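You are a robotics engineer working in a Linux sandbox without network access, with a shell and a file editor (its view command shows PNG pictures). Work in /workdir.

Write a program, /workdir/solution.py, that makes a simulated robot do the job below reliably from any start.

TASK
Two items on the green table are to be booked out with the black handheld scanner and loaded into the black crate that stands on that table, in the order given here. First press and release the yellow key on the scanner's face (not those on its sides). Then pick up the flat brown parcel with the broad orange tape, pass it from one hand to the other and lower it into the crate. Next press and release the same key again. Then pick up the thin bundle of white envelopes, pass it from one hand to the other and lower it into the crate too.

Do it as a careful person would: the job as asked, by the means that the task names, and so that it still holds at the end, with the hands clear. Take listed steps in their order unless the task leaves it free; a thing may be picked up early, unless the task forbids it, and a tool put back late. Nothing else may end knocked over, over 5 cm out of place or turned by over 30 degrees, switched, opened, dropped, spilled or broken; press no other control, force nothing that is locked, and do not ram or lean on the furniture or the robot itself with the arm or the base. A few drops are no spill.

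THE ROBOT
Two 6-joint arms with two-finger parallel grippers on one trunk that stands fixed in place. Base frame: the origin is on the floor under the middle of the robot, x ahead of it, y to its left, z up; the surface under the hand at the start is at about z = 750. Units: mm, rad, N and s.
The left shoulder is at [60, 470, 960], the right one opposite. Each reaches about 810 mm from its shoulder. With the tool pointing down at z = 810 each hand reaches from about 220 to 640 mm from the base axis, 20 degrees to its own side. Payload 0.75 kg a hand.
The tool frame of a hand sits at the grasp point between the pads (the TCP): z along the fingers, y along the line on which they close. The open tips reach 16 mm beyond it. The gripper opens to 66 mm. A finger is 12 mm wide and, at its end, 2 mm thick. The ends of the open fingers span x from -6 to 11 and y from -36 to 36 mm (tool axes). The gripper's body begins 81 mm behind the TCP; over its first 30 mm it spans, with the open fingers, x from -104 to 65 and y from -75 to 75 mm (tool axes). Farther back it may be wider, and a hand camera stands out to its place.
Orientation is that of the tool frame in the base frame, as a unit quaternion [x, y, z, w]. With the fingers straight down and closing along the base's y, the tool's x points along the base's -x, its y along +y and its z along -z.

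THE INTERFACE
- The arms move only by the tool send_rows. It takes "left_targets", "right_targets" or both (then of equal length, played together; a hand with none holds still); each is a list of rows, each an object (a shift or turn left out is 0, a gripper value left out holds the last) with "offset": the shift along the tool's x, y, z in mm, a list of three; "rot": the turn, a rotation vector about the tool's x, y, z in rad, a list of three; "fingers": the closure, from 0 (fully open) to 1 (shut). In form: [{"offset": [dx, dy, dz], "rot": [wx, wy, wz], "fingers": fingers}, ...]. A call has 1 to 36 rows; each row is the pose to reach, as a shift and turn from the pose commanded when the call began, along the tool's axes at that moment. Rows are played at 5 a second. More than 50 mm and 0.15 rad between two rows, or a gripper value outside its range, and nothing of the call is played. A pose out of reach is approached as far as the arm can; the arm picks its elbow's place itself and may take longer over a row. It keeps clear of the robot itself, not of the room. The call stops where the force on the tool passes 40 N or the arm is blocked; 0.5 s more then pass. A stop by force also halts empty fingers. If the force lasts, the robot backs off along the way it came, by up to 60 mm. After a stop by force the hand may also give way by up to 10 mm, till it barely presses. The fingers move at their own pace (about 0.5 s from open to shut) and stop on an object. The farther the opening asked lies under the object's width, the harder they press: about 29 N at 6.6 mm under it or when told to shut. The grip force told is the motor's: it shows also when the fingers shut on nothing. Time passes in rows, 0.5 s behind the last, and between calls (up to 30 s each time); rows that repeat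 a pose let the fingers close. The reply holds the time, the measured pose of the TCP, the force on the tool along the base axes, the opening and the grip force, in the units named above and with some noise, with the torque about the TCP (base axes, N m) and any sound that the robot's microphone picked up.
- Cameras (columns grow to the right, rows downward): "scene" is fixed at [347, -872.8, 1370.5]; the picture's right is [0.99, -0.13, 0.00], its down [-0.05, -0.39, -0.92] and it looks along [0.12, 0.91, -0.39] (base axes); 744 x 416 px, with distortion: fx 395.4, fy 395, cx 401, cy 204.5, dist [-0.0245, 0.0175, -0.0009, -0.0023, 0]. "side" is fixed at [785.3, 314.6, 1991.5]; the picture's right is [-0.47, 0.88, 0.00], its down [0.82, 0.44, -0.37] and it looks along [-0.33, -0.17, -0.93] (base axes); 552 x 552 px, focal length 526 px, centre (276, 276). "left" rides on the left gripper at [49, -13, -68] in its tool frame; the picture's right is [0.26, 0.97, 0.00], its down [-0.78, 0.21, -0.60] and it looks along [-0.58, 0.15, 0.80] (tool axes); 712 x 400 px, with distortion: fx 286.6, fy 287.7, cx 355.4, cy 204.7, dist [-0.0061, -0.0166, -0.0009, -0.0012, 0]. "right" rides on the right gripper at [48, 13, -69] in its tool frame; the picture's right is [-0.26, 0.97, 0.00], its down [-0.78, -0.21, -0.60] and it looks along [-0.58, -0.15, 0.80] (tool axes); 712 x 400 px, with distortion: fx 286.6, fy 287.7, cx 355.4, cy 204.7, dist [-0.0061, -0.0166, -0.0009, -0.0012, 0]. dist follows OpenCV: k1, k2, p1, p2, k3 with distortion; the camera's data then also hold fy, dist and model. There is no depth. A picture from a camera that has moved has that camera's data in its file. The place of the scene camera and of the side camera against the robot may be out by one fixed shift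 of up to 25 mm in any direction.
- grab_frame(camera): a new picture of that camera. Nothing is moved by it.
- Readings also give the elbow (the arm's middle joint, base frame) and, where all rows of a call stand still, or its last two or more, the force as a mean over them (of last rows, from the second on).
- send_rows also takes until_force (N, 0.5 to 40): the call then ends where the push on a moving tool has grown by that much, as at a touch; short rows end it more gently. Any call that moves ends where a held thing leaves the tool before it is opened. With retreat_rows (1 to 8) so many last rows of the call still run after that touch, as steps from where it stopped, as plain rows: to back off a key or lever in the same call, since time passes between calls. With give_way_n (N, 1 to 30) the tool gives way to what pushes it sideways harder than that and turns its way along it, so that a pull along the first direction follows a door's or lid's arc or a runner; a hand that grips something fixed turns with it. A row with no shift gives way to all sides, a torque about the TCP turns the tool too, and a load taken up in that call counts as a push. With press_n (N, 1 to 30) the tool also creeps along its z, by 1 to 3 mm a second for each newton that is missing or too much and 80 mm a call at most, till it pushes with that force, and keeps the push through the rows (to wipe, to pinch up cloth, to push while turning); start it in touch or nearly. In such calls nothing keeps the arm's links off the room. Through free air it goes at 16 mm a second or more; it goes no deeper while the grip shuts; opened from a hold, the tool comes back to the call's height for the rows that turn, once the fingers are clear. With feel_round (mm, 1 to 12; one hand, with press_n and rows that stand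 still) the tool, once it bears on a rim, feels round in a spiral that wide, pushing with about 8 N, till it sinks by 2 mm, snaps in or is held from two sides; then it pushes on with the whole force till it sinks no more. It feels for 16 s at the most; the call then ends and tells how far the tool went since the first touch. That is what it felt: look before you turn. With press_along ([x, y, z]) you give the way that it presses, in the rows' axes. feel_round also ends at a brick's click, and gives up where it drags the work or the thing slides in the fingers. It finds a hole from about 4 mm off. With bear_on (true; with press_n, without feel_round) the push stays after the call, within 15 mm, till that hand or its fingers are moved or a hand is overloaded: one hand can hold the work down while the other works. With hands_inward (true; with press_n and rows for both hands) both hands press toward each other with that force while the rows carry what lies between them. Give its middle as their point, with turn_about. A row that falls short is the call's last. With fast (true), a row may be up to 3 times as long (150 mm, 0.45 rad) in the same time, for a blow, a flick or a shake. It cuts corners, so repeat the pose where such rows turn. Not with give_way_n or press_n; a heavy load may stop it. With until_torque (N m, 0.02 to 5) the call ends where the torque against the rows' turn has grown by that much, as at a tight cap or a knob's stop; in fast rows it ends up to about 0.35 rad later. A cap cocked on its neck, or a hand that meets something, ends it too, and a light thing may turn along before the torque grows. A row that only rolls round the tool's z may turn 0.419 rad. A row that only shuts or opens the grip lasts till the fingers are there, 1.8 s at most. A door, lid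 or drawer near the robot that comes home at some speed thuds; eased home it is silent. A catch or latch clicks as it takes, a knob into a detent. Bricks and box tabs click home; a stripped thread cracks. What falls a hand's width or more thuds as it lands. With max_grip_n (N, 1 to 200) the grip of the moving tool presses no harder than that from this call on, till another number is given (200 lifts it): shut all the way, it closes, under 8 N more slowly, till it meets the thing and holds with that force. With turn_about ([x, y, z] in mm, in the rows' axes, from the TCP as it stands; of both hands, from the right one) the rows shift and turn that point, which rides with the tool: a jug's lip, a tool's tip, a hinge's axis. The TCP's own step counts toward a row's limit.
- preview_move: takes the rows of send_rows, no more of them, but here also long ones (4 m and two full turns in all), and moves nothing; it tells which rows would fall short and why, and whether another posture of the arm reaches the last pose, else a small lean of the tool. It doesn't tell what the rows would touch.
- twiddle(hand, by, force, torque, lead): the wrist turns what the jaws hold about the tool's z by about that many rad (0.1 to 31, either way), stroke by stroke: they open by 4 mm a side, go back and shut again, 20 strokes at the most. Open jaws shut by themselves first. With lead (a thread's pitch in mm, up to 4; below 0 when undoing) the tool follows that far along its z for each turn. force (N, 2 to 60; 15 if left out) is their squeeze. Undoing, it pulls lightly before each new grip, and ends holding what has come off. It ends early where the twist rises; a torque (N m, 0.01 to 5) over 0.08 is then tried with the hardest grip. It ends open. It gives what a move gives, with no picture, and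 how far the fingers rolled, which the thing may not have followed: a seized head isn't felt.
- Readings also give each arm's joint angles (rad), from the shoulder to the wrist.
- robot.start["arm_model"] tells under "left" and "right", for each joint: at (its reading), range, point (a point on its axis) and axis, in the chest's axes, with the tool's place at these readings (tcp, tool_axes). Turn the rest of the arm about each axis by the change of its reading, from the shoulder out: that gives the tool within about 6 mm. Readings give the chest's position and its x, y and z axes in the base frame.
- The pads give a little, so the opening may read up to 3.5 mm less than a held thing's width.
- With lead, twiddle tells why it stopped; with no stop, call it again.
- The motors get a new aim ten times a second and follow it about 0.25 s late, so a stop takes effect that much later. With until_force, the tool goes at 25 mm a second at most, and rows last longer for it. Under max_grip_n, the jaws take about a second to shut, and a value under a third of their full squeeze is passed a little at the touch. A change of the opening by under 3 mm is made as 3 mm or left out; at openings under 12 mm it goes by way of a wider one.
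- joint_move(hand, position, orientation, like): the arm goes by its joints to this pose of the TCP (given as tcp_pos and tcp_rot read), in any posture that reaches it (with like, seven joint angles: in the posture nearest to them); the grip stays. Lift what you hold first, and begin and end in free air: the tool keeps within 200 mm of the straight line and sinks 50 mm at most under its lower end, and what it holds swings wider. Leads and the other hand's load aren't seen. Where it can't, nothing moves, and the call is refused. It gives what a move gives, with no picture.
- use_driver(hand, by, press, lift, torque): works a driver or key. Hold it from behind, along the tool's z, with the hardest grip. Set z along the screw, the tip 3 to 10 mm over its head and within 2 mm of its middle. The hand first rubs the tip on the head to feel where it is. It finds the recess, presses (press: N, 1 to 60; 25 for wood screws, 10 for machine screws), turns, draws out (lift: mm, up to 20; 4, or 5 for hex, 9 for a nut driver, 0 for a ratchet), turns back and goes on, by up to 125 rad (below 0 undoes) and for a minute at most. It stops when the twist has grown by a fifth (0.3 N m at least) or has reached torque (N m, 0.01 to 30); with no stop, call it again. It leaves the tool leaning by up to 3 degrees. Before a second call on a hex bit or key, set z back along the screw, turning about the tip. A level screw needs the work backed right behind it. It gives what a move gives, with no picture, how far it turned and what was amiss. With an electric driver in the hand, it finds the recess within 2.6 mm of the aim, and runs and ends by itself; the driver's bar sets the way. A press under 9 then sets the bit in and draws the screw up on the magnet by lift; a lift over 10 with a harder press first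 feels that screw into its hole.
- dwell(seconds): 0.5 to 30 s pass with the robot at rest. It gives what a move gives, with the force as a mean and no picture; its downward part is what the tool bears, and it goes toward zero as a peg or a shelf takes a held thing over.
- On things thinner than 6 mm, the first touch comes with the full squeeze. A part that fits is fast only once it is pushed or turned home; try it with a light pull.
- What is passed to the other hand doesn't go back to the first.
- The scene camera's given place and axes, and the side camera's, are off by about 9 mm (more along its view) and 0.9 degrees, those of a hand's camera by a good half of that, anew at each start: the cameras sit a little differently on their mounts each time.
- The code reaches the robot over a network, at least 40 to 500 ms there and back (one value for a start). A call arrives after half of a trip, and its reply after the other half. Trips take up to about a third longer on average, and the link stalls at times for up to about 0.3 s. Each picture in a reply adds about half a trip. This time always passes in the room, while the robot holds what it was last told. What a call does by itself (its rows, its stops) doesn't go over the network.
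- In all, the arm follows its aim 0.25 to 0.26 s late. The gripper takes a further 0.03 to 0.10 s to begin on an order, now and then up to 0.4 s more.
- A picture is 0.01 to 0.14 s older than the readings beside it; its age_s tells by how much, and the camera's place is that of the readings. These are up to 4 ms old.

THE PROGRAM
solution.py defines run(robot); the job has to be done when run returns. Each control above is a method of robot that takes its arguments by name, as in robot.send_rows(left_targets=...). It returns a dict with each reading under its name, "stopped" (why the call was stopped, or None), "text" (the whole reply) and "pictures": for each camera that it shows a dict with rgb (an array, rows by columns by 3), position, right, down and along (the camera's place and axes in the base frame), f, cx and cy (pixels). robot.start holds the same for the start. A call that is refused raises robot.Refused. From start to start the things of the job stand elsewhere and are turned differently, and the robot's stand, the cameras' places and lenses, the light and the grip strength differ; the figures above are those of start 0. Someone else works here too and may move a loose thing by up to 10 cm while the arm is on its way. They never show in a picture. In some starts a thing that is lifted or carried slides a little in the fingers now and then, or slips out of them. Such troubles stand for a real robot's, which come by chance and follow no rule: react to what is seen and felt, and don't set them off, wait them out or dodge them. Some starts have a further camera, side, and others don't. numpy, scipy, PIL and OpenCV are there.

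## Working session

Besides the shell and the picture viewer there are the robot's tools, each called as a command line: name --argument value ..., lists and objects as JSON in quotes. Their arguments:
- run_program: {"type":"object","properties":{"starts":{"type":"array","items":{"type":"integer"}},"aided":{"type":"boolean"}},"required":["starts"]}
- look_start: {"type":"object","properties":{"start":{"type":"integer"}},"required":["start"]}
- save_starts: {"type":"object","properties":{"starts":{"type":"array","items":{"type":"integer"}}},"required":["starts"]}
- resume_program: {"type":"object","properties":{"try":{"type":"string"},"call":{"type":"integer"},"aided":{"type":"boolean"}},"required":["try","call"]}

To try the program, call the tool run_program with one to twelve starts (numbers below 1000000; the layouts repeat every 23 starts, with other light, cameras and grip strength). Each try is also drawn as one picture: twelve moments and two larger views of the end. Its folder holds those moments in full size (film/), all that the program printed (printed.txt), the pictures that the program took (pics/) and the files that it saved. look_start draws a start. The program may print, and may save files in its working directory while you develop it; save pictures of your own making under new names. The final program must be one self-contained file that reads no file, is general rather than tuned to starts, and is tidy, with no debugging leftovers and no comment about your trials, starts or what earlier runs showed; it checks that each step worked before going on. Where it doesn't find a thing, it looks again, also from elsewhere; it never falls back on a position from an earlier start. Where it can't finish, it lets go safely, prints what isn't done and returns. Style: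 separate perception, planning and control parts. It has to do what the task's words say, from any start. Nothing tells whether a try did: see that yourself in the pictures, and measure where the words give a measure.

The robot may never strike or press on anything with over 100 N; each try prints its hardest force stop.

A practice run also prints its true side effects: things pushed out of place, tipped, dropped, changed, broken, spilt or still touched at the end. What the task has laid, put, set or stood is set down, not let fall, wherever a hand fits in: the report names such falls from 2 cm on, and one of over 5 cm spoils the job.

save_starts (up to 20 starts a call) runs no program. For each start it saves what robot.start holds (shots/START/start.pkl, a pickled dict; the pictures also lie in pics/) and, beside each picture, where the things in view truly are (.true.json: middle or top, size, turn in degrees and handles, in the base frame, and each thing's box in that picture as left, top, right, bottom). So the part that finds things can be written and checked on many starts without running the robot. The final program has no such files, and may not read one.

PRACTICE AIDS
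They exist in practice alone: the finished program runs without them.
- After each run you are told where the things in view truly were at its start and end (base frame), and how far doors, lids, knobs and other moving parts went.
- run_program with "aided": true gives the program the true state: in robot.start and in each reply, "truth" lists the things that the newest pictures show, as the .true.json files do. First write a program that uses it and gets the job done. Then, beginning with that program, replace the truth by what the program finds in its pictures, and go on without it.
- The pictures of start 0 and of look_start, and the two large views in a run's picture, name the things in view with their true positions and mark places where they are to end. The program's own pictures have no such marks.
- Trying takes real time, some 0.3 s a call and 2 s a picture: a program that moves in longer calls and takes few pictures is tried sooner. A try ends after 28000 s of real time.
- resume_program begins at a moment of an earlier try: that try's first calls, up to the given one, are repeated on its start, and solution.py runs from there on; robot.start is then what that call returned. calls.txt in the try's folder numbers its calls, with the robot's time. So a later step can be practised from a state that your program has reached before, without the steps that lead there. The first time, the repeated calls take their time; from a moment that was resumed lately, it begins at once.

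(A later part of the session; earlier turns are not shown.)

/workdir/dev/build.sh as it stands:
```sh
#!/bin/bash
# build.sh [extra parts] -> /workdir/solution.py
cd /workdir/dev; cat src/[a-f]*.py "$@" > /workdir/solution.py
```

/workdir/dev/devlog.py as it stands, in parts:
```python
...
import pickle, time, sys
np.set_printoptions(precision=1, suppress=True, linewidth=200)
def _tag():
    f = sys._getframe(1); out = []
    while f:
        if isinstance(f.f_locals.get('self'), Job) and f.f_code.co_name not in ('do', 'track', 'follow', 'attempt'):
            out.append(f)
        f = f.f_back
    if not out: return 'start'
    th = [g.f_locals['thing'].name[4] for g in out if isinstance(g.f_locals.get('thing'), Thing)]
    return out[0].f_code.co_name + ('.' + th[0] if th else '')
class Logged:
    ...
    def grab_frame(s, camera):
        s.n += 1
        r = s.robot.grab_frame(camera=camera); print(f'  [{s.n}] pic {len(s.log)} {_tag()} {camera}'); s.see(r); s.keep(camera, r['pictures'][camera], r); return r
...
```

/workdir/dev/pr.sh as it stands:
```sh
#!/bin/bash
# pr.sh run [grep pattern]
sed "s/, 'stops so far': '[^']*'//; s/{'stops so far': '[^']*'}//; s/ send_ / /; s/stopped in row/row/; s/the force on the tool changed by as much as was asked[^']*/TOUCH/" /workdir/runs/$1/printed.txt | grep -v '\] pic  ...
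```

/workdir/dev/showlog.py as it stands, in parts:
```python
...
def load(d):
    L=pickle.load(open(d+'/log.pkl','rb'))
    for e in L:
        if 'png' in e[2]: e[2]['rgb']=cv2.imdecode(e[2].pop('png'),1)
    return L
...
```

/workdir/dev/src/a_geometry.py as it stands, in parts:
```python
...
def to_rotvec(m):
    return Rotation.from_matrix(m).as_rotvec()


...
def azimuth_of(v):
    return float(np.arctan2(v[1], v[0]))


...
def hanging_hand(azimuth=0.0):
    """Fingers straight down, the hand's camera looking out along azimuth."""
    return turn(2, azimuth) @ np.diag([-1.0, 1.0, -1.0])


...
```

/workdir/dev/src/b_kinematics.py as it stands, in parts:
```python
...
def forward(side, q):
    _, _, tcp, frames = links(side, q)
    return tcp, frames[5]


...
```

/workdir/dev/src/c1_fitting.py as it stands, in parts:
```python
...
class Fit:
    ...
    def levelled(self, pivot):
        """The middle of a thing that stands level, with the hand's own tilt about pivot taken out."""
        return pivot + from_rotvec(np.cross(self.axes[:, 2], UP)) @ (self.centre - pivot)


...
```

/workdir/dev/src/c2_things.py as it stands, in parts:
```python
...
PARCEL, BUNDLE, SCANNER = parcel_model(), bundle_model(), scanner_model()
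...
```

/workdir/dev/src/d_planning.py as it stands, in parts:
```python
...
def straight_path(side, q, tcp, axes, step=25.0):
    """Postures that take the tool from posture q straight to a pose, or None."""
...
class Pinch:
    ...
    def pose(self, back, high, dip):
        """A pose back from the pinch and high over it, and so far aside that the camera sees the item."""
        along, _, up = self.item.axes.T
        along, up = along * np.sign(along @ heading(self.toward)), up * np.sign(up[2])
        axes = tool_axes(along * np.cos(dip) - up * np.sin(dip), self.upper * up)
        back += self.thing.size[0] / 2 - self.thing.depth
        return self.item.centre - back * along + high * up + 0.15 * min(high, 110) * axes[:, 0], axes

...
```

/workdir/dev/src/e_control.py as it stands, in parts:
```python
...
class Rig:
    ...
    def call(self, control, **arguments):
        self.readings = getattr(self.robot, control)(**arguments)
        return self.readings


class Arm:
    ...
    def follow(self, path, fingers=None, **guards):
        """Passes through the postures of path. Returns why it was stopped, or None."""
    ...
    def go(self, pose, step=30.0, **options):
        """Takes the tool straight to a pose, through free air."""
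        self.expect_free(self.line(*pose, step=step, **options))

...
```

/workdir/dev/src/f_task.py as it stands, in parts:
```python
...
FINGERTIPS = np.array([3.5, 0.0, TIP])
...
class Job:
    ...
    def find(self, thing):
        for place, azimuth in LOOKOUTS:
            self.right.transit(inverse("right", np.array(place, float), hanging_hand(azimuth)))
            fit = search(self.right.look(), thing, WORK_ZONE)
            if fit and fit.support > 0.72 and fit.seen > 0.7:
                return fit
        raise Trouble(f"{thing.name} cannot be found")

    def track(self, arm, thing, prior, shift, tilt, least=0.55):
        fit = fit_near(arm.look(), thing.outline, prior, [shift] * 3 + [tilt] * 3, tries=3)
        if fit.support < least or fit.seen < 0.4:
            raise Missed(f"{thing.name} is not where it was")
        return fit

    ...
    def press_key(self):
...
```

```bash
cd /workdir/dev; cat src/c1_fitting.py
```

```text
# ======================================================================================
# Perception: pictures, and fitting edge models to them
# ======================================================================================

# A channel is a weighting of red, green and blue.
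RED, _, BLUE = np.eye(3, dtype=np.float32)
WARM, ROSY, GREY = np.array([[1, 0, -1], [1, -1.5, 0.5], [1 / 3] * 3], np.float32)
FULL_STEP = 0.35


@dataclass
class View:
    """A picture and its camera. light is the smoothed picture, NaN where fingers hide the room."""
    rgb: np.ndarray
    light: np.ndarray
    position: np.ndarray
    axes: np.ndarray
    matrix: np.ndarray
    distortion: np.ndarray

    @classmethod
    def of(cls, picture):
        matrix = [[picture["f"], 0, picture["cx"]], [0, picture.get("fy", picture["f"]), picture["cy"]], [0, 0, 1]]
        light = cv2.GaussianBlur(picture["rgb"].astype(np.float32), (0, 0), 0.9) + 10
        return cls(picture["rgb"], light, np.array(picture["position"], float),
                   np.column_stack([picture["right"], picture["down"], picture["along"]]),
                   np.array(matrix, float), np.array(picture.get("dist", np.zeros(5)), float))

    def project(self, points):
        """Pixels of points; NaN for those behind the camera or far to its side."""
        local = (points - self.position) @ self.axes
        depth = local[..., 2]
        depth = np.where(1.7 * depth > np.hypot(local[..., 0], local[..., 1]), depth, np.nan)
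        x, y = local[..., 0] / depth, local[..., 1] / depth
        k1, k2, p1, p2, k3 = self.distortion
        r = x * x + y * y
        gain = 1 + r * (k1 + r * (k2 + r * k3))
        flat = np.stack([x * gain + 2 * p1 * x * y + p2 * (r + 2 * x * x),
                         y * gain + 2 * p2 * x * y + p1 * (r + 2 * y * y)], -1)
        return flat * self.matrix.diagonal()[:2] + self.matrix[:2, 2]

    def ray(self, pixel):
        flat = cv2.undistortPoints(np.array([[pixel]], float), self.matrix, self.distortion)
        return self.axes @ np.append(flat, 1.0)

    def point_at(self, ray, height):
        return self.position + ray * (height - self.position[2]) / ray[2]

    def sample(self, pixels):
        """Colours at pixels (n, m, 2); NaN where the room is not seen."""
        pixels = np.nan_to_num(pixels, nan=-9.0).astype(np.float32)
        return cv2.remap(self.light, pixels, None, cv2.INTER_LINEAR, borderValue=(np.nan,) * 3)


@dataclass
class Outline:
    """Points on a thing's edges, in its own axes, across which a channel steps up by rising.

    Each stands for the stretch along. It shows while its front face is turned to the camera and
    its back face is not."""
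    points: np.ndarray
    along: np.ndarray
    rising: np.ndarray
    front: np.ndarray
    back: np.ndarray
    channel: np.ndarray

    def __add__(self, other):
        return Outline(*(np.concatenate([a, b]) for a, b in zip(vars(self).values(), vars(other).values())))

    def part(self, keep):
        return Outline(*(values[keep] for values in vars(self).values()))


def edge(a, b, rising, front, channel, spacing, back=(0, 0, 0)):
    a, b = np.array(a, float), np.array(b, float)
    count = max(2, round(np.linalg.norm(b - a) / spacing))
    points = a + (np.arange(count)[:, None] + 0.5) / count * (b - a)
    vectors = (np.tile(np.array(v, float), (count, 1)) for v in ((b - a) / count, rising, front, back, channel))
    return Outline(points, *vectors)


def joined(outlines):
    first, *others = outlines
    return sum(others, first)


def patch(centre, half_x, half_y, channel, spacing, sign=1):
    """The border of an upward rectangle in which the channel is higher (sign 1) or lower."""
    x, y = np.array([half_x, 0, 0.0]), np.array([0, half_y, 0.0])
    return joined(edge(centre + out - along, centre + out + along, -sign * unit(out), UP, channel, spacing)
                  for out, along in ((x, y), (-x, y), (y, x), (-y, x)))


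def silhouette(size, channel, spacing, sign=1):
    """The border, from whatever side, of a box in which the channel is higher (sign 1) or lower."""
    faces = np.vstack([np.eye(3), -np.eye(3)])
    half = np.asarray(size, float) / 2
    return joined(edge((front + back - np.cross(front, back)) * half, (front + back + np.cross(front, back)) * half,
                       -sign * back, front, channel, spacing, back)
                  for front in faces for back in faces if front @ back == 0)


def moved_poses(centre, axes, changes):
    """Poses (n) that are shifted and turned by changes (n, 6) along and about the base axes."""
    return centre + changes[:, :3], from_rotvec(changes[:, 3:]) @ axes


def trace(view, outline, centres, axes):
    """For n poses: the outline's pixels (NaN where it is turned away), the directions in the
    picture in which the channel rises, and the length in pixels that each point stands for."""
    turned = np.swapaxes(axes, -1, -2)
    points = centres[:, None] + outline.points @ turned
    sight = (view.position - points) @ axes
    shows = ((sight * outline.front).sum(-1) > 0) & ((sight * outline.back).sum(-1) <= 0)
    pixels = np.where(shows[..., None], view.project(points), np.nan)
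    along = view.project(points + outline.along @ turned) - pixels
    length = np.linalg.norm(along, axis=-1)
    side = np.sign((sight * np.cross(outline.along, outline.rising)).sum(-1))
    return pixels, along[..., ::-1] * [1, -1] * (side / length)[..., None], np.minimum(length, 12)


def match(view, outline, centres, axes, reach):
    """For n poses: how well the picture steps across the outline, within reach pixels of it."""
    pixels, normal, length = trace(view, outline, centres, axes)
    high, low = view.sample(pixels + reach * normal), view.sample(pixels - reach * normal)
    step = (2 * (high - low) / (high + low) * outline.channel).sum(-1)
    seen = np.nansum(length * np.isfinite(step), -1)
    return np.nansum(length * np.clip(step / FULL_STEP, -0.5, 1), -1) / (seen + 40)


def nearest_steps(view, outline, centre, axes, reach):
    """The outline's pixels and normals at one pose, how far along each normal a step lies, how
    full that is, and how much of the outline is in sight there."""
    (pixels,), (normal,), (length,) = trace(view, outline, centre[None], axes[None])
    offsets = np.arange(-reach - 4, reach + 5.0)
    profile = view.sample(pixels + offsets[:, None, None] * normal)
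    slope = 2 * (profile[4:-2] - profile[2:-4]) / (profile[6:] + profile[:-6])
    slope = np.nan_to_num((slope * outline.channel).sum(-1))
    before, here, after = slope[:-2], slope[1:-1], slope[2:]
    peaks = np.where((here >= before) & (here > after), here, 0)
    offsets = offsets[4:-4, None]
    best = (np.minimum(peaks, FULL_STEP) * (1 - 0.5 * np.abs(offsets) / reach)).argmax(0), np.arange(len(pixels))
    bend = np.minimum(before[best] - 2 * here[best] + after[best], -1e-6)
    distance = offsets[best[0], 0] + np.clip((before[best] - after[best]) / (2 * bend), -0.5, 0.5)
    fullness = np.clip(peaks[best] / (0.4 * FULL_STEP) - 0.25, 0, 1)
    in_sight = np.isfinite(profile[reach + 1:reach + 8]).all((0, 2))
    return pixels, normal, distance, fullness, np.where(in_sight, length, 0)


@dataclass
class Fit:
    """A fitted pose. seen is the share of the outline that is in sight, and support the share
    of that which lies on steps."""
    centre: np.ndarray
    axes: np.ndarray
    support: float
    seen: float

    def merit(self):
        return self.support ** 3 * self.seen

    def levelled(self, pivot):
        """The middle of a thing that stands level, with the hand's own tilt about pivot taken out."""
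        return pivot + from_rotvec(np.cross(self.axes[:, 2], UP)) @ (self.centre - pivot)


def snap(view, outline, centre, axes, prior, spread):
    """Draws a pose onto the nearest steps by robust Gauss-Newton, held to prior by spread."""
    nudges = np.diag([0.3, 0.3, 0.3, 0.003, 0.003, 0.003])
    for reach in (8, 8, 6, 5, 4, 3, 3, 3):
        pixels, normal, distance, fullness, length = nearest_steps(view, outline, centre, axes, reach)
        nudged = trace(view, outline, *moved_poses(centre, axes, nudges))[0]
        slopes = np.nan_to_num(((nudged - pixels) * normal).sum(-1).T / nudges.diagonal())
        off_prior = np.concatenate([centre - prior.centre, to_rotvec(axes @ prior.axes.T)])
        change = np.zeros(6)
        for _ in range(4):
            weight = 0.03 * fullness * length / (1 + ((distance - slopes @ change) / (0.35 * reach)) ** 2)
            change = np.linalg.solve(slopes.T @ (weight[:, None] * slopes) + np.diag(spread ** -2.0),
                                     slopes.T @ (weight * distance) - off_prior / spread ** 2)
        (centre,), (axes,) = moved_poses(centre, axes, change[None])
    pixels, _, distance, fullness, length = nearest_steps(view, outline, centre, axes, 3)
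    return Fit(centre, axes, (fullness * (np.abs(distance) < 2)) @ length / (length.sum() + 1),
               np.count_nonzero(length) / (np.isfinite(pixels[:, 0]).sum() + 1))


def fit_near(view, outline, prior, spread, tries=2):
    """Fits the outline near the pose of prior, which is unsure by spread (3 shifts, 3 turns):
    a cross-entropy search, ever sharper, and then snapping."""
    spread = np.asarray(spread, float)
    sparse = outline.part(slice(None, None, 2))
    random = np.random.default_rng(0)
    fits = []
    for _ in range(tries):
        mean, covariance = np.zeros(6), np.eye(6)
        for count, reach in ((600, 12), (250, 10), (250, 8), (200, 6), (200, 4)):
            draws = random.multivariate_normal(mean, covariance, count)
            score = match(view, sparse, *moved_poses(prior.centre, prior.axes, draws * spread), reach)
            elite = draws[np.argsort(0.004 * (draws ** 2).sum(1) - score)[:20]]
            mean, covariance = elite[:8].mean(0), 0.2 * covariance + np.cov(elite.T)
        (centre,), (axes,) = moved_poses(prior.centre, prior.axes, elite[:1] * spread)
        fits.append(snap(view, outline, centre, axes, prior, spread))
    return max(fits, key=Fit.merit)
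```

```bash
cd /workdir/dev; python - <<'E'
s=open('devlog.py').read()
s=s.replace("np.set_printoptions(", "_out = open('log.txt', 'w')\ndef _log(*a): print(*a, file=_out, flush=True)\nnp.set_printoptions(")
body=s.split("def _tag():",1)
s=body[0]+"def _tag():"+body[1].replace("print(","_log(")
open('devlog.py','w').write(s)
E
sed -i 's#/printed.txt#/log.txt#' pr.sh
cat > t_key.py <<'E'

def _do(self):
    self.press_key()
    self.rig.robot.grab_frame(camera="right")
Job.do = _do
E
./build.sh t_key.py devlog.py; cat ../runs/016_start0/calls.txt | sed -n 12,18p | cut -c1-200
```

```text
12 29.4 s send_rows
13 29.6 s grab_frame
14 35.7 s send_rows
15 36.6 s joint_move
16 36.8 s grab_frame
17 38.3 s send_rows
18 40.4 s send_rows
```

run_program --starts '[0,2]' --aided true

```text
start 0: the program ran to its end; ended at 23 s after 15 calls; force stops 0; side effects: none; picture: runs/017_start0/film.png
truly, at the start (base frame, mm): front scan key middle [460.0, -139.0, 770.0], slid to -0.0 (shut 0.0, open 1.0); orange-taped parcel middle [380.0, -350.0, 890.0], turned -90.0 degrees; upper black crate middle [646.0, 295.0, 901.0], turned -31.0 degrees; bundle of envelopes middle [666.0, -120.0, 848.0], turned 0.0 degrees; small upright parcel middle [380.0, -350.0, 812.0], turned -90.0 degrees; big parcel middle [658.0, -388.0, 988.0], turned -66.0 degrees
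truly, at the end (base frame, mm): front scan key middle [460.0, -139.0, 770.0], slid to -0.0 (shut 0.0, open 1.0); orange-taped parcel middle [380.0, -350.0, 890.0], turned -90.0 degrees; upper black crate middle [646.0, 295.0, 901.0], turned -31.0 degrees; bundle of envelopes middle [666.0, -120.0, 848.0], turned 0.0 degrees; small upright parcel middle [380.0, -350.0, 812.0], turned -90.0 degrees; left scan key middle [423.0, -68.0, 760.0], slid to -0.0 (shut 0.0, open 1.0); handheld scanner middle [460.0, -80.0, 760.0], turned 0.0 degrees
truly, parts that move: front scan key slides from 0 (shut) to 1 (open) mm: -0 at the start, -0 to -0 on the way, -0 at the end; left scan key slides from 0 (shut) to 1 (open) mm: -0 at the start, -0 to -0 on the way, -0 at the end

start 2: the program ran to its end; ended at 23 s after 15 calls; force stops 0; side effects: none; picture: runs/017_start2/film.png
truly, at the start (base frame, mm): front scan key middle [460.0, -189.0, 770.0], slid to -0.0 (shut 0.0, open 1.0); orange-taped parcel middle [380.0, -400.0, 890.0], turned -90.0 degrees; upper black crate middle [520.0, 222.0, 901.0], turned 18.0 degrees; bundle of envelopes middle [666.0, -170.0, 848.0], turned 0.0 degrees; small upright parcel middle [380.0, -400.0, 812.0], turned -90.0 degrees; big parcel middle [658.0, -438.0, 988.0], turned -66.0 degrees
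truly, at the end (base frame, mm): front scan key middle [460.0, -189.0, 770.0], slid to -0.0 (shut 0.0, open 1.0); orange-taped parcel middle [380.0, -400.0, 890.0], turned -90.0 degrees; upper black crate middle [520.0, 222.0, 901.0], turned 18.0 degrees; bundle of envelopes middle [666.0, -170.0, 848.0], turned 0.0 degrees; left scan key middle [423.0, -118.0, 760.0], slid to -0.0 (shut 0.0, open 1.0); small upright parcel middle [380.0, -400.0, 812.0], turned -90.0 degrees; handheld scanner middle [460.0, -130.0, 760.0], turned 0.0 degrees
truly, parts that move: front scan key slides from 0 (shut) to 1 (open) mm: -0 at the start, -0 to -0 on the way, -0 at the end; left scan key slides from 0 (shut) to 1 (open) mm: -0 at the start, -0 to -0 on the way, -0 at the end
```

```bash
cd /workdir/dev; grep -E "heard" ../runs/017_start*/log.txt | cut -c1-200; cat > t_key.py <<'E'

def _do(self):
    arm = self.right
    scanner = self.find(SCANNER)
    axes = hanging_hand((azimuth_of(scanner.axes[:, 0]) % np.pi) - np.pi / 2)
    def over_key(high, back=0.0):
        key = scanner.levelled(arm.pose[0] + arm.pose[1] @ FINGERTIPS)
        return key - axes @ (FINGERTIPS + [-back, 0, high]), axes
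    arm.go(over_key(150, 30))
    scanner = self.track(arm, SCANNER, scanner, 14, 0.05)
    arm.go(over_key(70, 20), fingers=1)
    scanner = self.track(arm, SCANNER, scanner, 7, 0.04)
    arm.go(over_key(32), step=10)
    scanner = self.track(arm, SCANNER, scanner, 3, 0.03)
    path = straight_path(arm.side, arm.q, *over_key(10), 4.0)
    key = over_key(0)[0]
    for h in list(range(8, -22, -2)) + list(range(-18, 12, 2)):
        path += straight_path(arm.side, path[-1], *over_key(h), 5.0)
    arm.follow(path[:-30])
    aims = arm.aims(path[-30:])
    hs = list(range(8, -22, -2)) + list(range(-18, 12, 2))
    for h, aim in zip(hs, aims):
        a, A = forward('right', arm.aim); b, B = forward('right', aim)
        r = self.rig.call('send_rows', right_targets=[{'offset': ((b - a) @ A).tolist(), 'rot': to_rotvec(A.T @ B).tolist()}])
        arm.aim = aim
        t = self.rig.robot.grab_frame(camera='right')
        k = [x for x in t['truth'] if x['name'] == 'front scan key']
        print(h, 'aim', round(b[2] - key[2], 1), 'at', np.round(arm.pose[0] - key, 1), r['right_wrist_force'], r.get('heard'), t.get('heard'), k and {a: b for a, b in k[0].items() if a not in ('name', 'size', 'box', 'centre')}.get('joint', k[0]) if h == 8 else k and [v for kk, v in k[0].items() if 'sli' in kk or 'joint' in kk or 'now' in kk or 'part' in kk], r['stopped'])
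        if r['stopped']: break
Job.do = _do
E
./build.sh t_key.py devlog.py
```

```text
../runs/017_start0/log.txt:[10] 18.3 press_key send_ r p=[462.6, -144.8, 827.4] F=[1.4, 0.1, -7.3] w=0.0 {'heard': 'click'}
../runs/017_start2/log.txt:[10] 18.1 press_key send_ r p=[463.0, -194.2, 827.3] F=[0.2, -0.6, -9.5] w=0.0 {'heard': 'click, click'}
```

run_program --starts '[2]' --aided true

```text
start 2: the program ran to its end; ended at 52 s after 70 calls; force stops 0; side effects: none; picture: runs/018_start2/film.png
truly, at the start (base frame, mm): front scan key middle [460.0, -189.0, 770.0], slid to -0.0 (shut 0.0, open 1.0); orange-taped parcel middle [380.0, -400.0, 890.0], turned -90.0 degrees; upper black crate middle [520.0, 222.0, 901.0], turned 18.0 degrees; bundle of envelopes middle [666.0, -170.0, 848.0], turned 0.0 degrees; small upright parcel middle [380.0, -400.0, 812.0], turned -90.0 degrees; big parcel middle [658.0, -438.0, 988.0], turned -66.0 degrees
truly, at the end (base frame, mm): front scan key middle [461.0, -188.0, 770.0], slid to -0.0 (shut 0.0, open 1.0); orange-taped parcel middle [380.0, -400.0, 890.0], turned -90.0 degrees; upper black crate middle [520.0, 222.0, 901.0], turned 18.0 degrees; bundle of envelopes middle [666.0, -170.0, 848.0], turned 0.0 degrees; handheld scanner middle [461.0, -129.0, 760.0], turned 0.0 degrees; left scan key middle [423.0, -118.0, 760.0], slid to -0.0 (shut 0.0, open 1.0); held parcel middle [670.0, -200.0, 795.0], turned -90.0 degrees; small upright parcel middle [380.0, -400.0, 812.0], turned -90.0 degrees; square parcel middle [646.0, -424.0, 839.0], turned -60.0 degrees; big parcel middle [658.0, -438.0, 988.0], turned -66.0 degrees; tall parcel middle [842.0, -143.0, 878.0], turned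 -50.0 degrees; grey parcel middle [814.0, -365.0, 859.0], turned -60.0 degrees; black mailer bag middle [886.0, -137.0, 766.0]
truly, parts that move: front scan key slides from 0 (shut) to 1 (open) mm: -0 at the start, -0 to 1.3 on the way, -0 at the end; left scan key slides from 0 (shut) to 1 (open) mm: -0 at the start, -0 to -0 on the way, -0 at the end
8 aim 30.1 at [-1.3 -0.4  7.7] [16.5, 9.4, -6.4] None None {'name': 'front scan key', 'centre': [460.0, -189.0, 770.0], 'handles': [[460.0, -189.0, 771.0]], 'moves': 'slides', 'axis': [0.0, 0.0, -1.0], 'now': -0.0, 'shut_open': [0.0, 1.0]} None
6 aim 5.7 at [-2.   1.   5.2] [2.6, 0.6, 5.3] None None [-0.0] None
4 aim 3.7 at [-2.5  0.6  2. ] [2.5, 1.6, 5.7] None None [-0.0] None
2 aim 1.7 at [-3.1  0.2  0.5] [2.6, 0.8, 6.6] None None [-0.0] None
0 aim -0.3 at [-3.   0.2 -0.5] [-2.3, -2.2, 6.0] None None [0.4] None
-2 aim -2.3 at [-3.1  0.2 -1.5] [-2.2, -2.0, 9.4] click None [1.2] None
-4 aim -4.3 at [-3.1  0.2 -1.5] [-3.3, -3.8, 13.2] None None [1.2] None
-6 aim -6.3 at [-3.1  0.2 -1.5] [-4.8, -3.8, 15.5] None None [1.2] None
-8 aim -8.2 at [-2.8  0.4 -1.5] [-6.2, -4.8, 18.3] None None [1.2] None
-10 aim -10.2 at [-2.8  0.4 -1.5] [-6.8, -5.0, 21.7] None None [1.2] None
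-12 aim -12.2 at [-2.5  0.6 -1.5] [-9.0, -5.3, 24.1] None None [1.2] None
-14 aim -14.2 at [-2.4  0.6 -1.7] [-4.3, -4.8, 27.5] None None [1.2] None
-16 aim -16.2 at [-2.4  0.6 -1.7] [-14.0, -8.5, 29.6] None None [1.2] None
-18 aim -18.2 at [-2.3  0.8 -1.7] [-8.5, -6.7, 31.2] None None [1.2] None
-20 aim -20.2 at [-2.   1.  -1.7] [-11.8, -9.1, 35.9] None None [1.3] None
-18 aim 4.3 at [-1.8  0.7 -1.7] [-2.5, -3.1, 11.1] None None [1.2] None
-16 aim 6.3 at [-1.8  0.7 -1.7] [-2.7, -2.5, 7.8] None None [1.2] None
-14 aim 8.2 at [-1.8  0.7 -1.7] [-3.5, -2.7, 5.9] None None [1.2] None
-12 aim 10.2 at [-1.2  0.7 -1.7] [1.8, 0.9, 1.2] None None [1.2] None
-10 aim 12.2 at [-1.8  1.5 -1.7] [7.3, 5.6, -1.8] None None [1.2] None
-8 aim 14.2 at [-1.5  1.7 -0.7] [6.9, 4.6, -3.2] None None [1.0] None
-6 aim 16.2 at [-1.5  1.7 -0.7] [6.1, 3.5, -5.2] None None [0.8] None
-4 aim 18.1 at [-2.3  1.1 -0.7] [5.8, 3.2, -6.5] None None [0.5] None
-2 aim 20.1 at [-3.   0.6 -0.7] [5.4, 4.1, -6.8] None None [0.2] None
0 aim 22.1 at [-3.9  0.   0.2] [4.6, 2.7, -7.9] None None [-0.0] None
2 aim 24.1 at [-4.3 -0.3  0.2] [3.8, 2.6, -7.4] None None [-0.0] None
4 aim 26.0 at [-5.5 -1.1  0.3] [0.5, 0.8, -8.6] None None [-0.0] None
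6 aim 33.2 at [-1.3  1.8  5.5] [-0.7, -1.2, -9.9] None None [-0.0] None
8 aim 35.2 at [-0.   2.7  8. ] [-1.1, -0.3, -9.3] None None {'name': 'front scan key', 'centre': [461.0, -188.0, 770.0], 'handles': [[461.0, -188.0, 771.0]], 'moves': 'slides', 'axis': [0.0, 0.0, -1.0], 'now': -0.0, 'shut_open': [0.0, 1.0]} None
10 aim 37.2 at [-0.2  2.6 10.5] [0.7, 1.3, -8.6] None None [-0.0] None
```

```bash
cd /workdir/runs; for s in 0 1 2 3 4 5 7 8; do echo "== $s"; grep -a -E "moved (front|upper|handh|small|big|held|squa|tall|grey|black|left)" 016_start$s/printed.txt | cut -c1-140 | head -5; grep -a -E "heard|stopped" 016_start$s/printed.txt | grep -v press_key | sed "s/p=.* w=/w=/; s/, 'stops so far': '[^']*'//; s/the force on the tool changed by as much as was asked[^']*/TOUCH/" | cut -c1-150; done
```

```text
== 0
      moved held parcel [670.0, -150.0, 795.0] -> [674.0, -148.0, 795.0] -91.0 0 [750.0, 841.0]
      moved held parcel [674.0, -148.0, 795.0] -> [681.0, -147.0, 795.0] -92.0 0 [750.0, 841.0]
      moved grey parcel [814.0, -315.0, 859.0] -> [816.0, -317.0, 859.0] -60.0 0 [810.0, 908.0]
[52] 100.6 set_down.p send_ l w=30.0 {'stopped': "stopped in row 12 (left hand): TOUCH's line, as far along as the tool got"}
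[112] 205.1 set_down.e send_ l w=13.2 {'stopped': "stopped in row 3 (left hand): TOUCH's line, as far along as the tool got"}
== 1
      moved held parcel [620.0, -100.0, 795.0] -> [624.0, -99.0, 795.0] -91.0 0 [750.0, 841.0]
[52] 88.9 set_down.p send_ l w=30.0 {'stopped': "stopped in row 11 (left hand): TOUCH's line, as far along as the tool got"}
[112] 185.7 set_down.e send_ l w=14.2 {'stopped': "stopped in row 10 (left hand): TOUCH's line, as far along as the tool got"}
== 2
      moved held parcel [670.0, -200.0, 795.0] -> [673.0, -199.0, 795.0] -90.0 0 [750.0, 841.0]
[52] 103.0 set_down.p send_ l w=29.9 {'stopped': "stopped in row 11 (left hand): TOUCH's line, as far along as the tool got"}
[112] 212.1 set_down.e send_ l w=13.8 {'stopped': "stopped in row 6 (left hand): TOUCH's line, as far along as the tool got"}
== 3
[52] 103.2 set_down.p send_ l w=30.0 {'stopped': "stopped in row 9 (left hand): TOUCH's line, as far along as the tool got"}
[112] 216.2 set_down.e send_ l w=13.3 {'stopped': "stopped in row 8 (left hand): TOUCH's line, as far along as the tool got"}
== 4
      moved tall parcel [792.0, -143.0, 878.0] -> [794.0, -142.0, 878.0] -50.0 1 [784.0, 971.0]
      moved tall parcel [794.0, -142.0, 878.0] -> [792.0, -143.0, 878.0] -50.0 0 [784.0, 971.0]
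[52] 114.6 set_down.p send_ l w=29.7 {'stopped': "stopped in row 12 (left hand): TOUCH's line, as far along as the tool got"}
== 5
      moved held parcel [622.0, -200.0, 795.0] -> [628.0, -197.0, 796.0] -92.0 1 [750.0, 842.0]
[52] 103.5 set_down.p send_ l w=29.7 {'stopped': "stopped in row 12 (left hand): TOUCH's line, as far along as the tool got"}
[112] 218.0 set_down.e send_ l w=13.0 {'stopped': "stopped in row 5 (left hand): TOUCH's line, as far along as the tool got"}
== 7
[52] 111.0 set_down.p send_ l w=29.6 {'stopped': "stopped in row 12 (left hand): TOUCH's line, as far along as the tool got"}
[112] 231.6 set_down.e send_ l w=13.8 {'stopped': "stopped in row 11 (left hand): TOUCH's line, as far along as the tool got"}
== 8
      moved held parcel [620.0, -150.0, 795.0] -> [623.0, -149.0, 795.0] -91.0 0 [750.0, 841.0]
      moved held parcel [623.0, -149.0, 795.0] -> [629.0, -147.0, 797.0] -92.0 1 [750.0, 844.0]
      moved grey parcel [764.0, -315.0, 859.0] -> [766.0, -316.0, 859.0] -60.0 0 [810.0, 908.0]
      moved held parcel [629.0, -147.0, 797.0] -> [628.0, -147.0, 795.0] -92.0 0 [750.0, 841.0]
[52] 100.7 set_down.p send_ l w=29.8 {'stopped': "stopped in row 9 (left hand): TOUCH's line, as far along as the tool got"}
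[112] 210.3 set_down.e send_ l w=13.4 {'stopped': "stopped in row 8 (left hand): TOUCH's line, as far along as the tool got"}
```

```bash
cd /workdir/runs; sed "s/, 'stops so far': '[^']*'//; s/{'stops so far': '[^']*'}//; s/ send_ / /; s/the force on the tool changed by as much as was asked[^']*/TOUCH/" 016_start3/printed.txt | grep -v '\] pic ' | sed -n '14,92p' | cut -c1-175
```

```text
      FIT fit_near front  sup 1.00 seen 0.79 [ 457.5 -187.   772.4] yaw 87 up [ 1.6 -2.3] d [ 1.7 -0.4  0.1] err [-2.5  2.   2.4]
[14] 37.0 press_key r p=[460.8, -191.3, 830.5] F=[2.9, 1.8, -8.4] w=0.0 {'heard': 'click, click, click'}
[15] 38.1 press_key joint r p=[462.6, -189.8, 831.5] F=[1.9, 1.7, -5.3] w=0.0 
[17] 40.0 press_key r p=[431.9, -186.0, 936.0] F=[-0.1, -0.8, -7.6] w=65.9 
[18] 42.1 press_key r p=[300.7, -166.9, 1154.9] F=[-8.0, -11.5, -11.5] w=65.9 
[19] 43.2 find.p r p=[300.9, -167.5, 1156.7] F=[11.3, 14.1, 11.1] w=65.9 
      FIT search orange sup 0.86 seen 0.87 [ 363.7 -394.6  876.1] yaw -92 up [ 2.1 -1.6] err [-16.3   5.4 -13.9]
      PLAN pick dip 0.0 [-3.7 -1.4 17.3 10.7 18.8 -1.4]
[21] 50.3 pick_up.p r p=[359.6, -405.1, 1167.5] F=[13.4, -5.4, 6.3] w=65.9 
[22] 52.7 pick_up.p r p=[344.8, -551.5, 980.6] F=[-10.0, 10.2, 1.3] w=65.9 
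      FIT fit_near orange sup 0.67 seen 0.91 [ 390.5 -403.9  897.4] yaw -92 up [ 1.  -1.1] d [26.8 -9.3 21.3] err [10.5 -3.9  7.4]
[24] 55.6 pick_up.p r p=[384.5, -541.3, 894.4] F=[-10.3, 7.4, 4.9] w=65.9 
      FIT fit_near orange sup 0.69 seen 0.91 [ 391.9 -405.8  896.5] yaw -92 up [ 0.6 -1.4] d [ 1.4 -2.  -0.9] err [11.9 -5.8  6.5]
[26] 58.6 pick_up.p r p=[388.5, -479.7, 893.4] F=[9.8, -8.3, -11.3] w=65.9 
[27] 60.2 pick_up.p r p=[388.5, -479.3, 893.4] F=[7.6, -5.4, -4.4] w=30.0 
[28] 62.0 pick_up.p r p=[380.6, -480.2, 943.6] F=[11.2, -6.3, -11.8] w=30.0 
      moved orange-taped [380.0, -400.0, 891.0] -> [373.0, -401.0, 940.0] -90.0 1 [923.0, 957.0]
[30] 65.0 pick_up.p r p=[380.5, -418.1, 1177.2] F=[0.5, -2.8, -9.1] w=30.0 
      moved orange-taped [372.0, -401.0, 941.0] -> [377.0, -338.0, 1168.0] -91.0 2 [1148.0, 1188.0]
[31] 68.5 hand_over.p r p=[343.9, -73.1, 1224.1] F=[2.3, -0.4, -9.6] w=30.0 
      moved orange-taped [377.0, -338.0, 1168.0] -> [334.0, 6.0, 1212.0] -89.0 4 [1188.0, 1236.0]
[33] 71.9 hand_over.p l p=[328.3, 176.9, 1327.6] F=[1.0, 1.5, 5.3] w=65.9 
      FIT fit_near orange sup 0.80 seen 0.89 [ 340.1   -1.3 1223.8] yaw 91 up [-4.6  5.1] d [-4.  -2.3  1.5] err [ 6.1 -7.3  9.8]
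[35] 74.4 hand_over.p l p=[326.1, 155.7, 1262.0] F=[12.7, -3.0, 5.2] w=65.9 
      FIT fit_near orange sup 0.74 seen 0.97 [ 343.6    8.6 1226.1] yaw 92 up [-4.2  4.8] d [3.5 9.9 2.3] err [ 9.6  2.6 11.1]
[37] 76.8 hand_over.p l p=[337.6, 145.3, 1212.7] F=[0.4, -0.2, 4.5] w=65.9 
      FIT fit_near orange sup 0.58 seen 0.80 [ 344.1    9.4 1221.9] yaw 92 up [-4.4  4.1] d [ 0.5  0.8 -4.2] err [11.1  3.4  4.9]
[39] 79.6 hand_over.p l p=[341.9, 81.3, 1216.4] F=[-8.1, 8.3, -4.2] w=65.9 
[40] 81.2 hand_over.p l p=[341.8, 80.9, 1217.2] F=[-7.1, 6.8, -0.1] w=29.6 
[41] 82.7 hand_over.p r p=[342.2, -72.8, 1231.2] F=[6.9, 1.0, -1.5] w=65.5 
[42] 84.2 hand_over.p r p=[343.7, -131.6, 1227.2] F=[12.8, 8.8, 3.7] w=65.5 
[43] 85.8 hand_over.p r p=[342.3, -193.2, 1299.2] F=[-11.3, -2.8, -10.1] w=65.5 
[46] 90.8 hand_over.p r p=[260.5, -338.9, 1200.4] F=[2.3, 0.3, -6.8] w=65.5 
      PLAN down rest [640.1 229.5 771.5] -24 touch [652.7 223.9 909.1] finish [583.5 254.4 875.5] q [ 3.9  6.6 10.6  0.2  8.1 15.3]
[47] 96.0 set_down.p l p=[556.6, 255.1, 1217.0] F=[-16.4, 4.1, -12.5] w=30.0 
      moved orange-taped [334.0, 5.0, 1217.0] -> [598.0, 213.0, 1169.0] -40.0 37 [1094.0, 1243.0]
[49] 98.6 set_down.p l p=[650.7, 224.3, 952.0] F=[-18.1, 8.5, -2.7] w=30.0 
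      moved orange-taped [599.0, 213.0, 1169.0] -> [684.0, 206.0, 888.0] -21.0 58 [793.0, 983.0]
[51] 100.4 set_down.p l p=[649.6, 222.3, 928.5] F=[2.8, -0.9, 3.6] w=30.0 
      moved orange-taped [685.0, 206.0, 888.0] -> [683.0, 204.0, 865.0] -21.0 59 [769.0, 960.0]
[52] 103.2 set_down.p l p=[653.0, 220.2, 912.7] F=[1.3, -0.9, -0.6] w=30.0 {'stopped': "stopped in row 9 (left hand): TOUCH's line, as far along as the tool got"}
      moved orange-taped [683.0, 204.0, 865.0] -> [688.0, 201.0, 850.0] -22.0 57 [756.0, 944.0]
[54] 105.1 set_down.p l p=[652.3, 220.1, 912.5] F=[1.0, 0.0, -1.1] w=65.9 
      moved orange-taped [688.0, 201.0, 850.0] -> [678.0, 204.0, 845.0] -21.0 50 [756.0, 933.0]
[55] 107.7 set_down.p l p=[586.1, 251.2, 886.2] F=[2.1, -0.6, 4.1] w=65.9 
      moved orange-taped [678.0, 204.0, 845.0] -> [645.0, 220.0, 772.0] -23.0 0 [756.0, 787.0]
[56] 109.9 set_down.p l p=[581.6, 256.1, 954.6] F=[0.8, -1.0, -8.3] w=65.9 
[57] 111.2 set_down.p joint l p=[583.8, 253.3, 984.8] F=[21.9, -9.8, 3.6] w=65.9 
[58] 113.6 set_down.p l p=[557.5, 254.2, 1215.4] F=[12.7, -3.7, 5.8] w=65.9 
[59] 116.7 set_down.p l p=[523.9, 346.3, 1156.5] F=[14.7, -1.2, 6.1] w=65.9 
      FIT search orange sup 0.89 seen 0.98 [665.4 214.  793.9] yaw -25 up [-0.2  0.2] err [20.4 -6.  21.9]
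[61] 125.0 set_down.p l p=[333.0, 369.2, 1379.5] F=[1.7, 1.6, -8.4] w=65.9 
[62] 126.9 find.s r p=[302.6, -167.8, 1155.5] F=[-10.8, -13.2, -12.1] w=65.5 
      FIT search front  sup 1.00 seen 0.99 [ 438.8 -180.7  774.4] yaw 89 up [ 0.7 -0.2] err [-21.2   8.3   4.4]
[64] 130.7 press_key r p=[416.9, -182.7, 935.9] F=[1.0, 1.6, 4.4] w=65.5 
      FIT fit_near front  sup 1.00 seen 0.88 [ 451.7 -184.9  773. ] yaw 87 up [ 1.8 -1.5] d [12.9 -4.3 -1.4] err [-8.3  4.1  3. ]
[66] 132.8 press_key r p=[437.8, -190.2, 851.6] F=[2.5, 2.6, 6.0] w=0.0 
      FIT fit_near front  sup 1.00 seen 0.78 [ 455.8 -187.8  772. ] yaw 87 up [ 1.7 -2.1] d [ 4.1 -2.9 -1. ] err [-4.2  1.2  2. ]
[68] 134.9 press_key r p=[458.9, -190.0, 814.1] F=[-10.7, -6.7, 4.0] w=0.0 
      FIT fit_near front  sup 1.00 seen 0.76 [ 457.5 -188.3  771.9] yaw 86 up [ 1.6 -2.2] d [ 1.7 -0.5 -0.1] err [-2.5  0.7  1.9]
[70] 140.7 press_key r p=[459.1, -191.2, 830.3] F=[-1.5, -0.6, -8.5] w=0.0 {'heard': 'click, click'}
[71] 141.7 press_key joint r p=[465.1, -191.1, 830.9] F=[11.1, 8.7, -4.9] w=0.0 
[73] 143.5 press_key r p=[432.8, -187.1, 935.5] F=[-0.7, -1.2, -7.5] w=65.9 
[74] 145.7 press_key r p=[302.7, -167.6, 1151.4] F=[-8.0, -10.4, -11.7] w=65.9 
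[75] 146.9 find.e r p=[299.3, -170.0, 1160.4] F=[3.9, 2.6, -3.3] w=65.9 
      FIT search bundle sup 0.89 seen 0.99 [ 654.5 -168.8  831.1] yaw -1 up [ 1.9 -0.2] err [-11.5   1.2 -16.9]
      PLAN pick dip 9.740282517223996 [  9.4   1.4  13.3  22.4 -11.1  -4.3]
[77] 154.7 pick_up.e r p=[370.1, 32.3, 1332.7] F=[14.0, 14.0, 6.5] w=65.9 
[78] 156.4 pick_up.e joint r p=[461.3, -36.4, 1321.3] F=[12.9, 14.3, 4.1] w=65.9 
[79] 159.2 pick_up.e r p=[466.2, -148.0, 1174.5] F=[10.3, 13.7, 4.5] w=65.9 
[80] 161.8 pick_up.e r p=[487.8, -150.6, 943.7] F=[1.3, 3.0, 4.4] w=65.9 
      FIT fit_near bundle sup 0.88 seen 0.94 [ 665.9 -183.9  836.1] yaw -2 up [ 1.2 -2.7] d [ 11.4 -15.1   5. ] err [ -0.1 -13.9 -11.9]
[82] 164.7 pick_up.e r p=[514.1, -179.5, 848.8] F=[-8.6, -8.3, 7.8] w=65.9 
      FIT fit_near bundle sup 0.81 seen 0.62 [ 666.3 -187.4  843.6] yaw -2 up [ 0.7 -3. ] d [ 0.5 -3.5  7.5] err [  0.3 -17.4  -4.4]
[84] 167.6 pick_up.e r p=[576.4, -184.8, 842.2] F=[-10.9, -9.0, 7.8] w=65.9 
[85] 169.2 pick_up.e r p=[580.0, -184.0, 847.6] F=[-4.8, -2.6, 6.0] w=15.6 
[86] 170.8 pick_up.e r p=[577.2, -180.6, 891.4] F=[11.4, 8.7, -11.5] w=13.3 
      moved bundle of en [667.0, -170.0, 848.0] -> [665.0, -166.0, 893.0] 0.0 0 [885.0, 901.0]
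[88] 174.2 pick_up.e r p=[474.3, -181.5, 1178.6] F=[3.3, -0.4, -8.8] w=13.3 
```

```bash
cd /workdir; ls; ls shots | head -30 | tr '\n' ' '; python - <<'E'
import json,glob
seen={}
for f in sorted(glob.glob('/workdir/shots/0/**/*.true.json',recursive=True)+glob.glob('/workdir/shots/0/*.true.json')):
    d=json.load(open(f))
    for t in (d if isinstance(d,list) else d.get('things',d)):
        seen[t['name']]={k:v for k,v in t.items() if k not in('name','box')}
import pickle
L=pickle.load(open('/workdir/runs/016_start0/log.pkl','rb'))
for n,t in L[8][5].items(): seen.setdefault(n,{k:v for k,v in t.items() if k not in('name','box')})
for n,t in L[-1][5].items(): seen.setdefault(n,{k:v for k,v in t.items() if k not in('name','box')})
for n,t in seen.items(): print(n,{k:t[k] for k in t if k in('centre','size','yaw','tilt','foot_top_z')})
E
```

```text
dev
pics
runs
shots
solution.py
start0
0 1 10 11 12 13 14 15 16 17 18 19 2 20 21 22 23 24 25 26 27 28 29 3 30 31 32 33 34 35 front scan key {'centre': [460.0, -139.0, 770.0]}
orange-taped parcel {'centre': [380.0, -350.0, 890.0], 'size': [204.0, 108.0, 31.0], 'yaw': -90.0, 'tilt': 0, 'foot_top_z': [875.0, 906.0]}
upper black crate {'centre': [646.0, 295.0, 901.0], 'size': [482.0, 338.0, 302.0], 'yaw': -31.0, 'tilt': 0, 'foot_top_z': [750.0, 1052.0]}
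bundle of envelopes {'centre': [666.0, -120.0, 848.0], 'size': [224.0, 114.0, 14.0], 'yaw': 0.0, 'tilt': 0, 'foot_top_z': [841.0, 855.0]}
small upright parcel {'centre': [380.0, -350.0, 812.0], 'size': [85.0, 85.0, 125.0], 'yaw': -90.0, 'tilt': 0, 'foot_top_z': [750.0, 875.0]}
big parcel {'centre': [658.0, -388.0, 988.0], 'size': [200.0, 190.0, 120.0], 'yaw': -66.0, 'tilt': 0, 'foot_top_z': [928.0, 1048.0]}
left scan key {'centre': [423.0, -68.0, 760.0]}
handheld scanner {'centre': [460.0, -80.0, 760.0], 'size': [80.0, 160.0, 21.0], 'yaw': 0.0, 'tilt': 0, 'foot_top_z': [750.0, 771.0]}
held parcel {'centre': [670.0, -150.0, 795.0], 'size': [147.0, 145.0, 91.0], 'yaw': -90.0, 'tilt': 0, 'foot_top_z': [750.0, 841.0]}
square parcel {'centre': [646.0, -374.0, 839.0], 'size': [150.0, 168.0, 178.0], 'yaw': -60.0, 'tilt': 0, 'foot_top_z': [750.0, 928.0]}
tall parcel {'centre': [842.0, -93.0, 878.0], 'size': [90.0, 92.0, 186.0], 'yaw': -50.0, 'tilt': 1, 'foot_top_z': [784.0, 971.0]}
grey parcel {'centre': [814.0, -315.0, 859.0], 'size': [228.0, 128.0, 98.0], 'yaw': -60.0, 'tilt': 0, 'foot_top_z': [810.0, 908.0]}
low parcel {'centre': [823.0, -322.0, 780.0], 'size': [190.0, 115.0, 60.0], 'yaw': -60.0, 'tilt': 0, 'foot_top_z': [750.0, 810.0]}
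black mailer bag {'centre': [886.0, -87.0, 766.0]}
right scan key {'centre': [497.0, -68.0, 760.0]}
patterned parcel {'centre': [984.0, -136.0, 885.0], 'size': [85.0, 126.0, 164.0], 'yaw': -71.0, 'tilt': 25, 'foot_top_z': [779.0, 991.0]}
```

View /workdir/runs/016_start0/film.png

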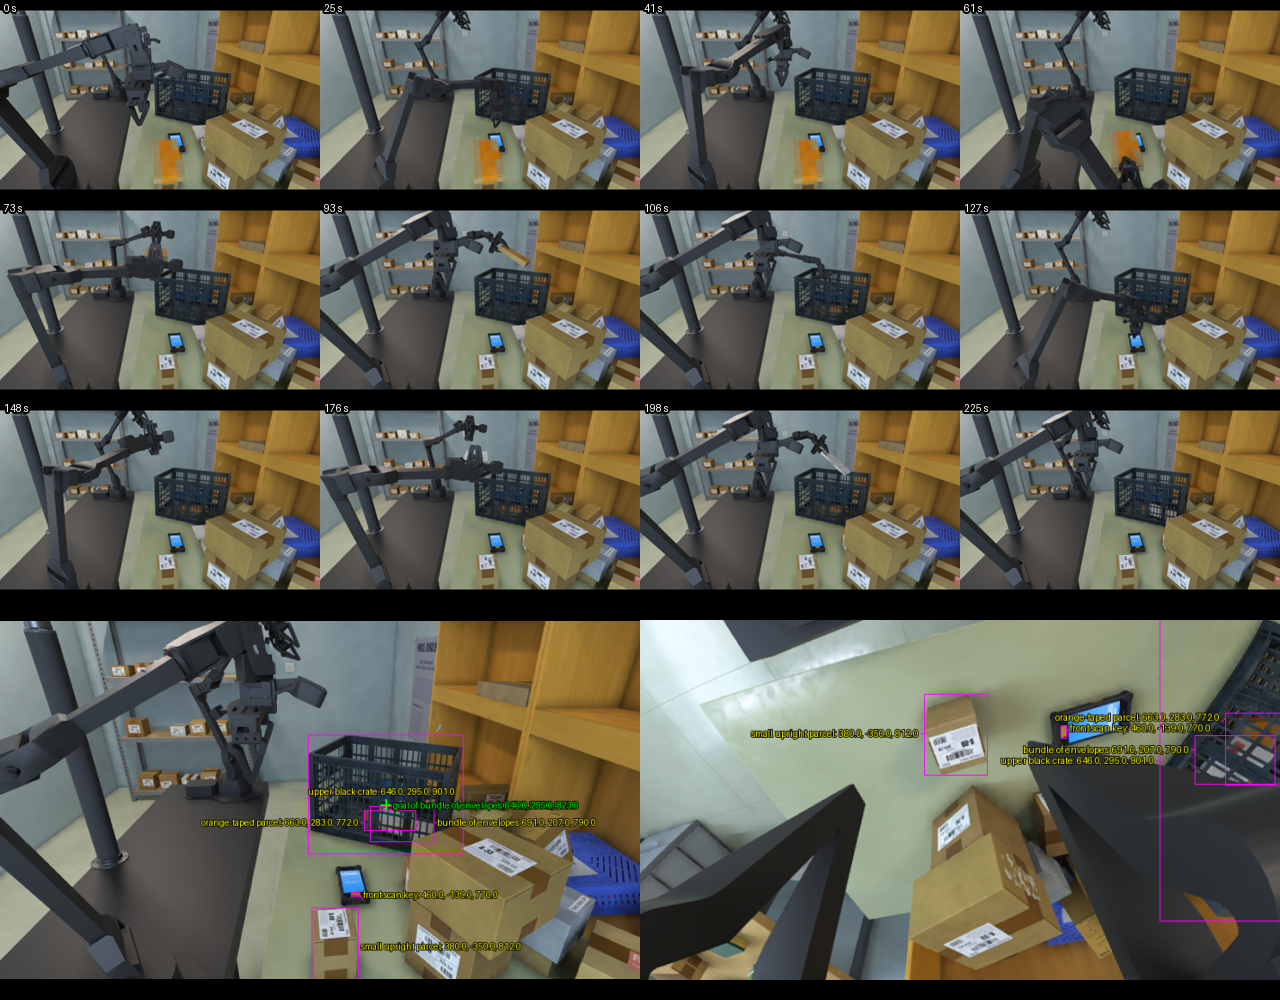

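```bash
cd /workdir/dev; cat mock2.py | head -120; python - <<'E'
import sys; sys.path.insert(0,'/workdir')
import subprocess
exec(''.join(open(f'/workdir/dev/src/{n}').read() for n in ('a_geometry.py','b_kinematics.py')))
np.set_printoptions(precision=2,suppress=True)
for side,q in (("right",[1.01, -0.23, 1.01, 0.08, 1.65, -0.48]),("right",[0.61, -0.05, 1.19, -0.11, 1.1, -1.66]),("left",[0.29, -0.38, 0.91, 0.31, 1.6, 1.97]),("left",[0.15, -0.35, 1.0, 0.3, 1.6, 0.5])):
    p,R=forward(side,np.array(q)); print(side,p,R[:,2],R[:,0])
E
```

```text
"""Runs solution.py on the kinematic mock with perception replaced by the truth."""
from mock import *
import os,time,io,contextlib
os.chdir('/tmp')
for i in sys.argv[1:]:
    G={'__name__':'sol'};import types;mod=types.ModuleType('sol');sys.modules['sol']=mod;G=mod.__dict__
    exec(''.join(open(f).read() for f in sorted(glob.glob('/workdir/dev/src/[a-f]*.py'))),G)
    m=Mock(int(i));N={'the parcel':'orange-taped parcel','the envelopes':'bundle of envelopes','the scanner':'front scan key'}
    def truth(n):
        t=m.th[n]
        if n=='front scan key': return G['Fit'](np.array(t['centre'])+[0,0,1.],G['turn'](2,np.pi/2),1,1)
        if m.held and m.held[1]==n:
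            p,R=fk(m.held[0],m.q[m.held[0]]);return G['Fit'](np.array(t['centre']),R[:,[2,0,1]],1,1)
        return G['Fit'](np.array(t['centre']),G['turn'](2,np.radians(t['yaw'])),1,1)
    O={id(G[k].outline):N[G[k].name] for k in ('PARCEL','BUNDLE','SCANNER')};O[id(G['CRATE_OUTLINE'])]='upper black crate'
    G['search']=lambda v,th,z: truth(N[th.name]) if z is G['WORK_ZONE'] else None
    G['fit_near']=lambda v,o,*a,**k: truth(O[id(o)])
    G['search_crate']=lambda v: truth('upper black crate')
    G['HandCamera'].view=lambda *a,**k: None
    pp=G['plan_pick']
    def plan_pick(*a):
        r=pp(*a);print(' dip',round(np.degrees(r[0].dip)),np.sign(r[1][4]),r[0].retreat,end='');return r
    G['plan_pick']=plan_pick
    t0=time.time();print('start',i,end='');G['run'](m);print(' t',round(m.t),'cpu',round(time.time()-t0))
right [ 222.32 -181.63 1328.16] [ 0.28  0.59 -0.76] [ 0.05 -0.79 -0.61]
right [ 459.09 -214.9  1264.97] [ 0.7   0.37 -0.62] [ 0.57 -0.8   0.17]
left [ 288.62  338.23 1418.4 ] [ 0.69 -0.52 -0.51] [-0.29 -0.83  0.47]
left [ 330.92  369.39 1381.01] [ 0.69 -0.4  -0.6 ] [-0.72 -0.35 -0.6 ]
```

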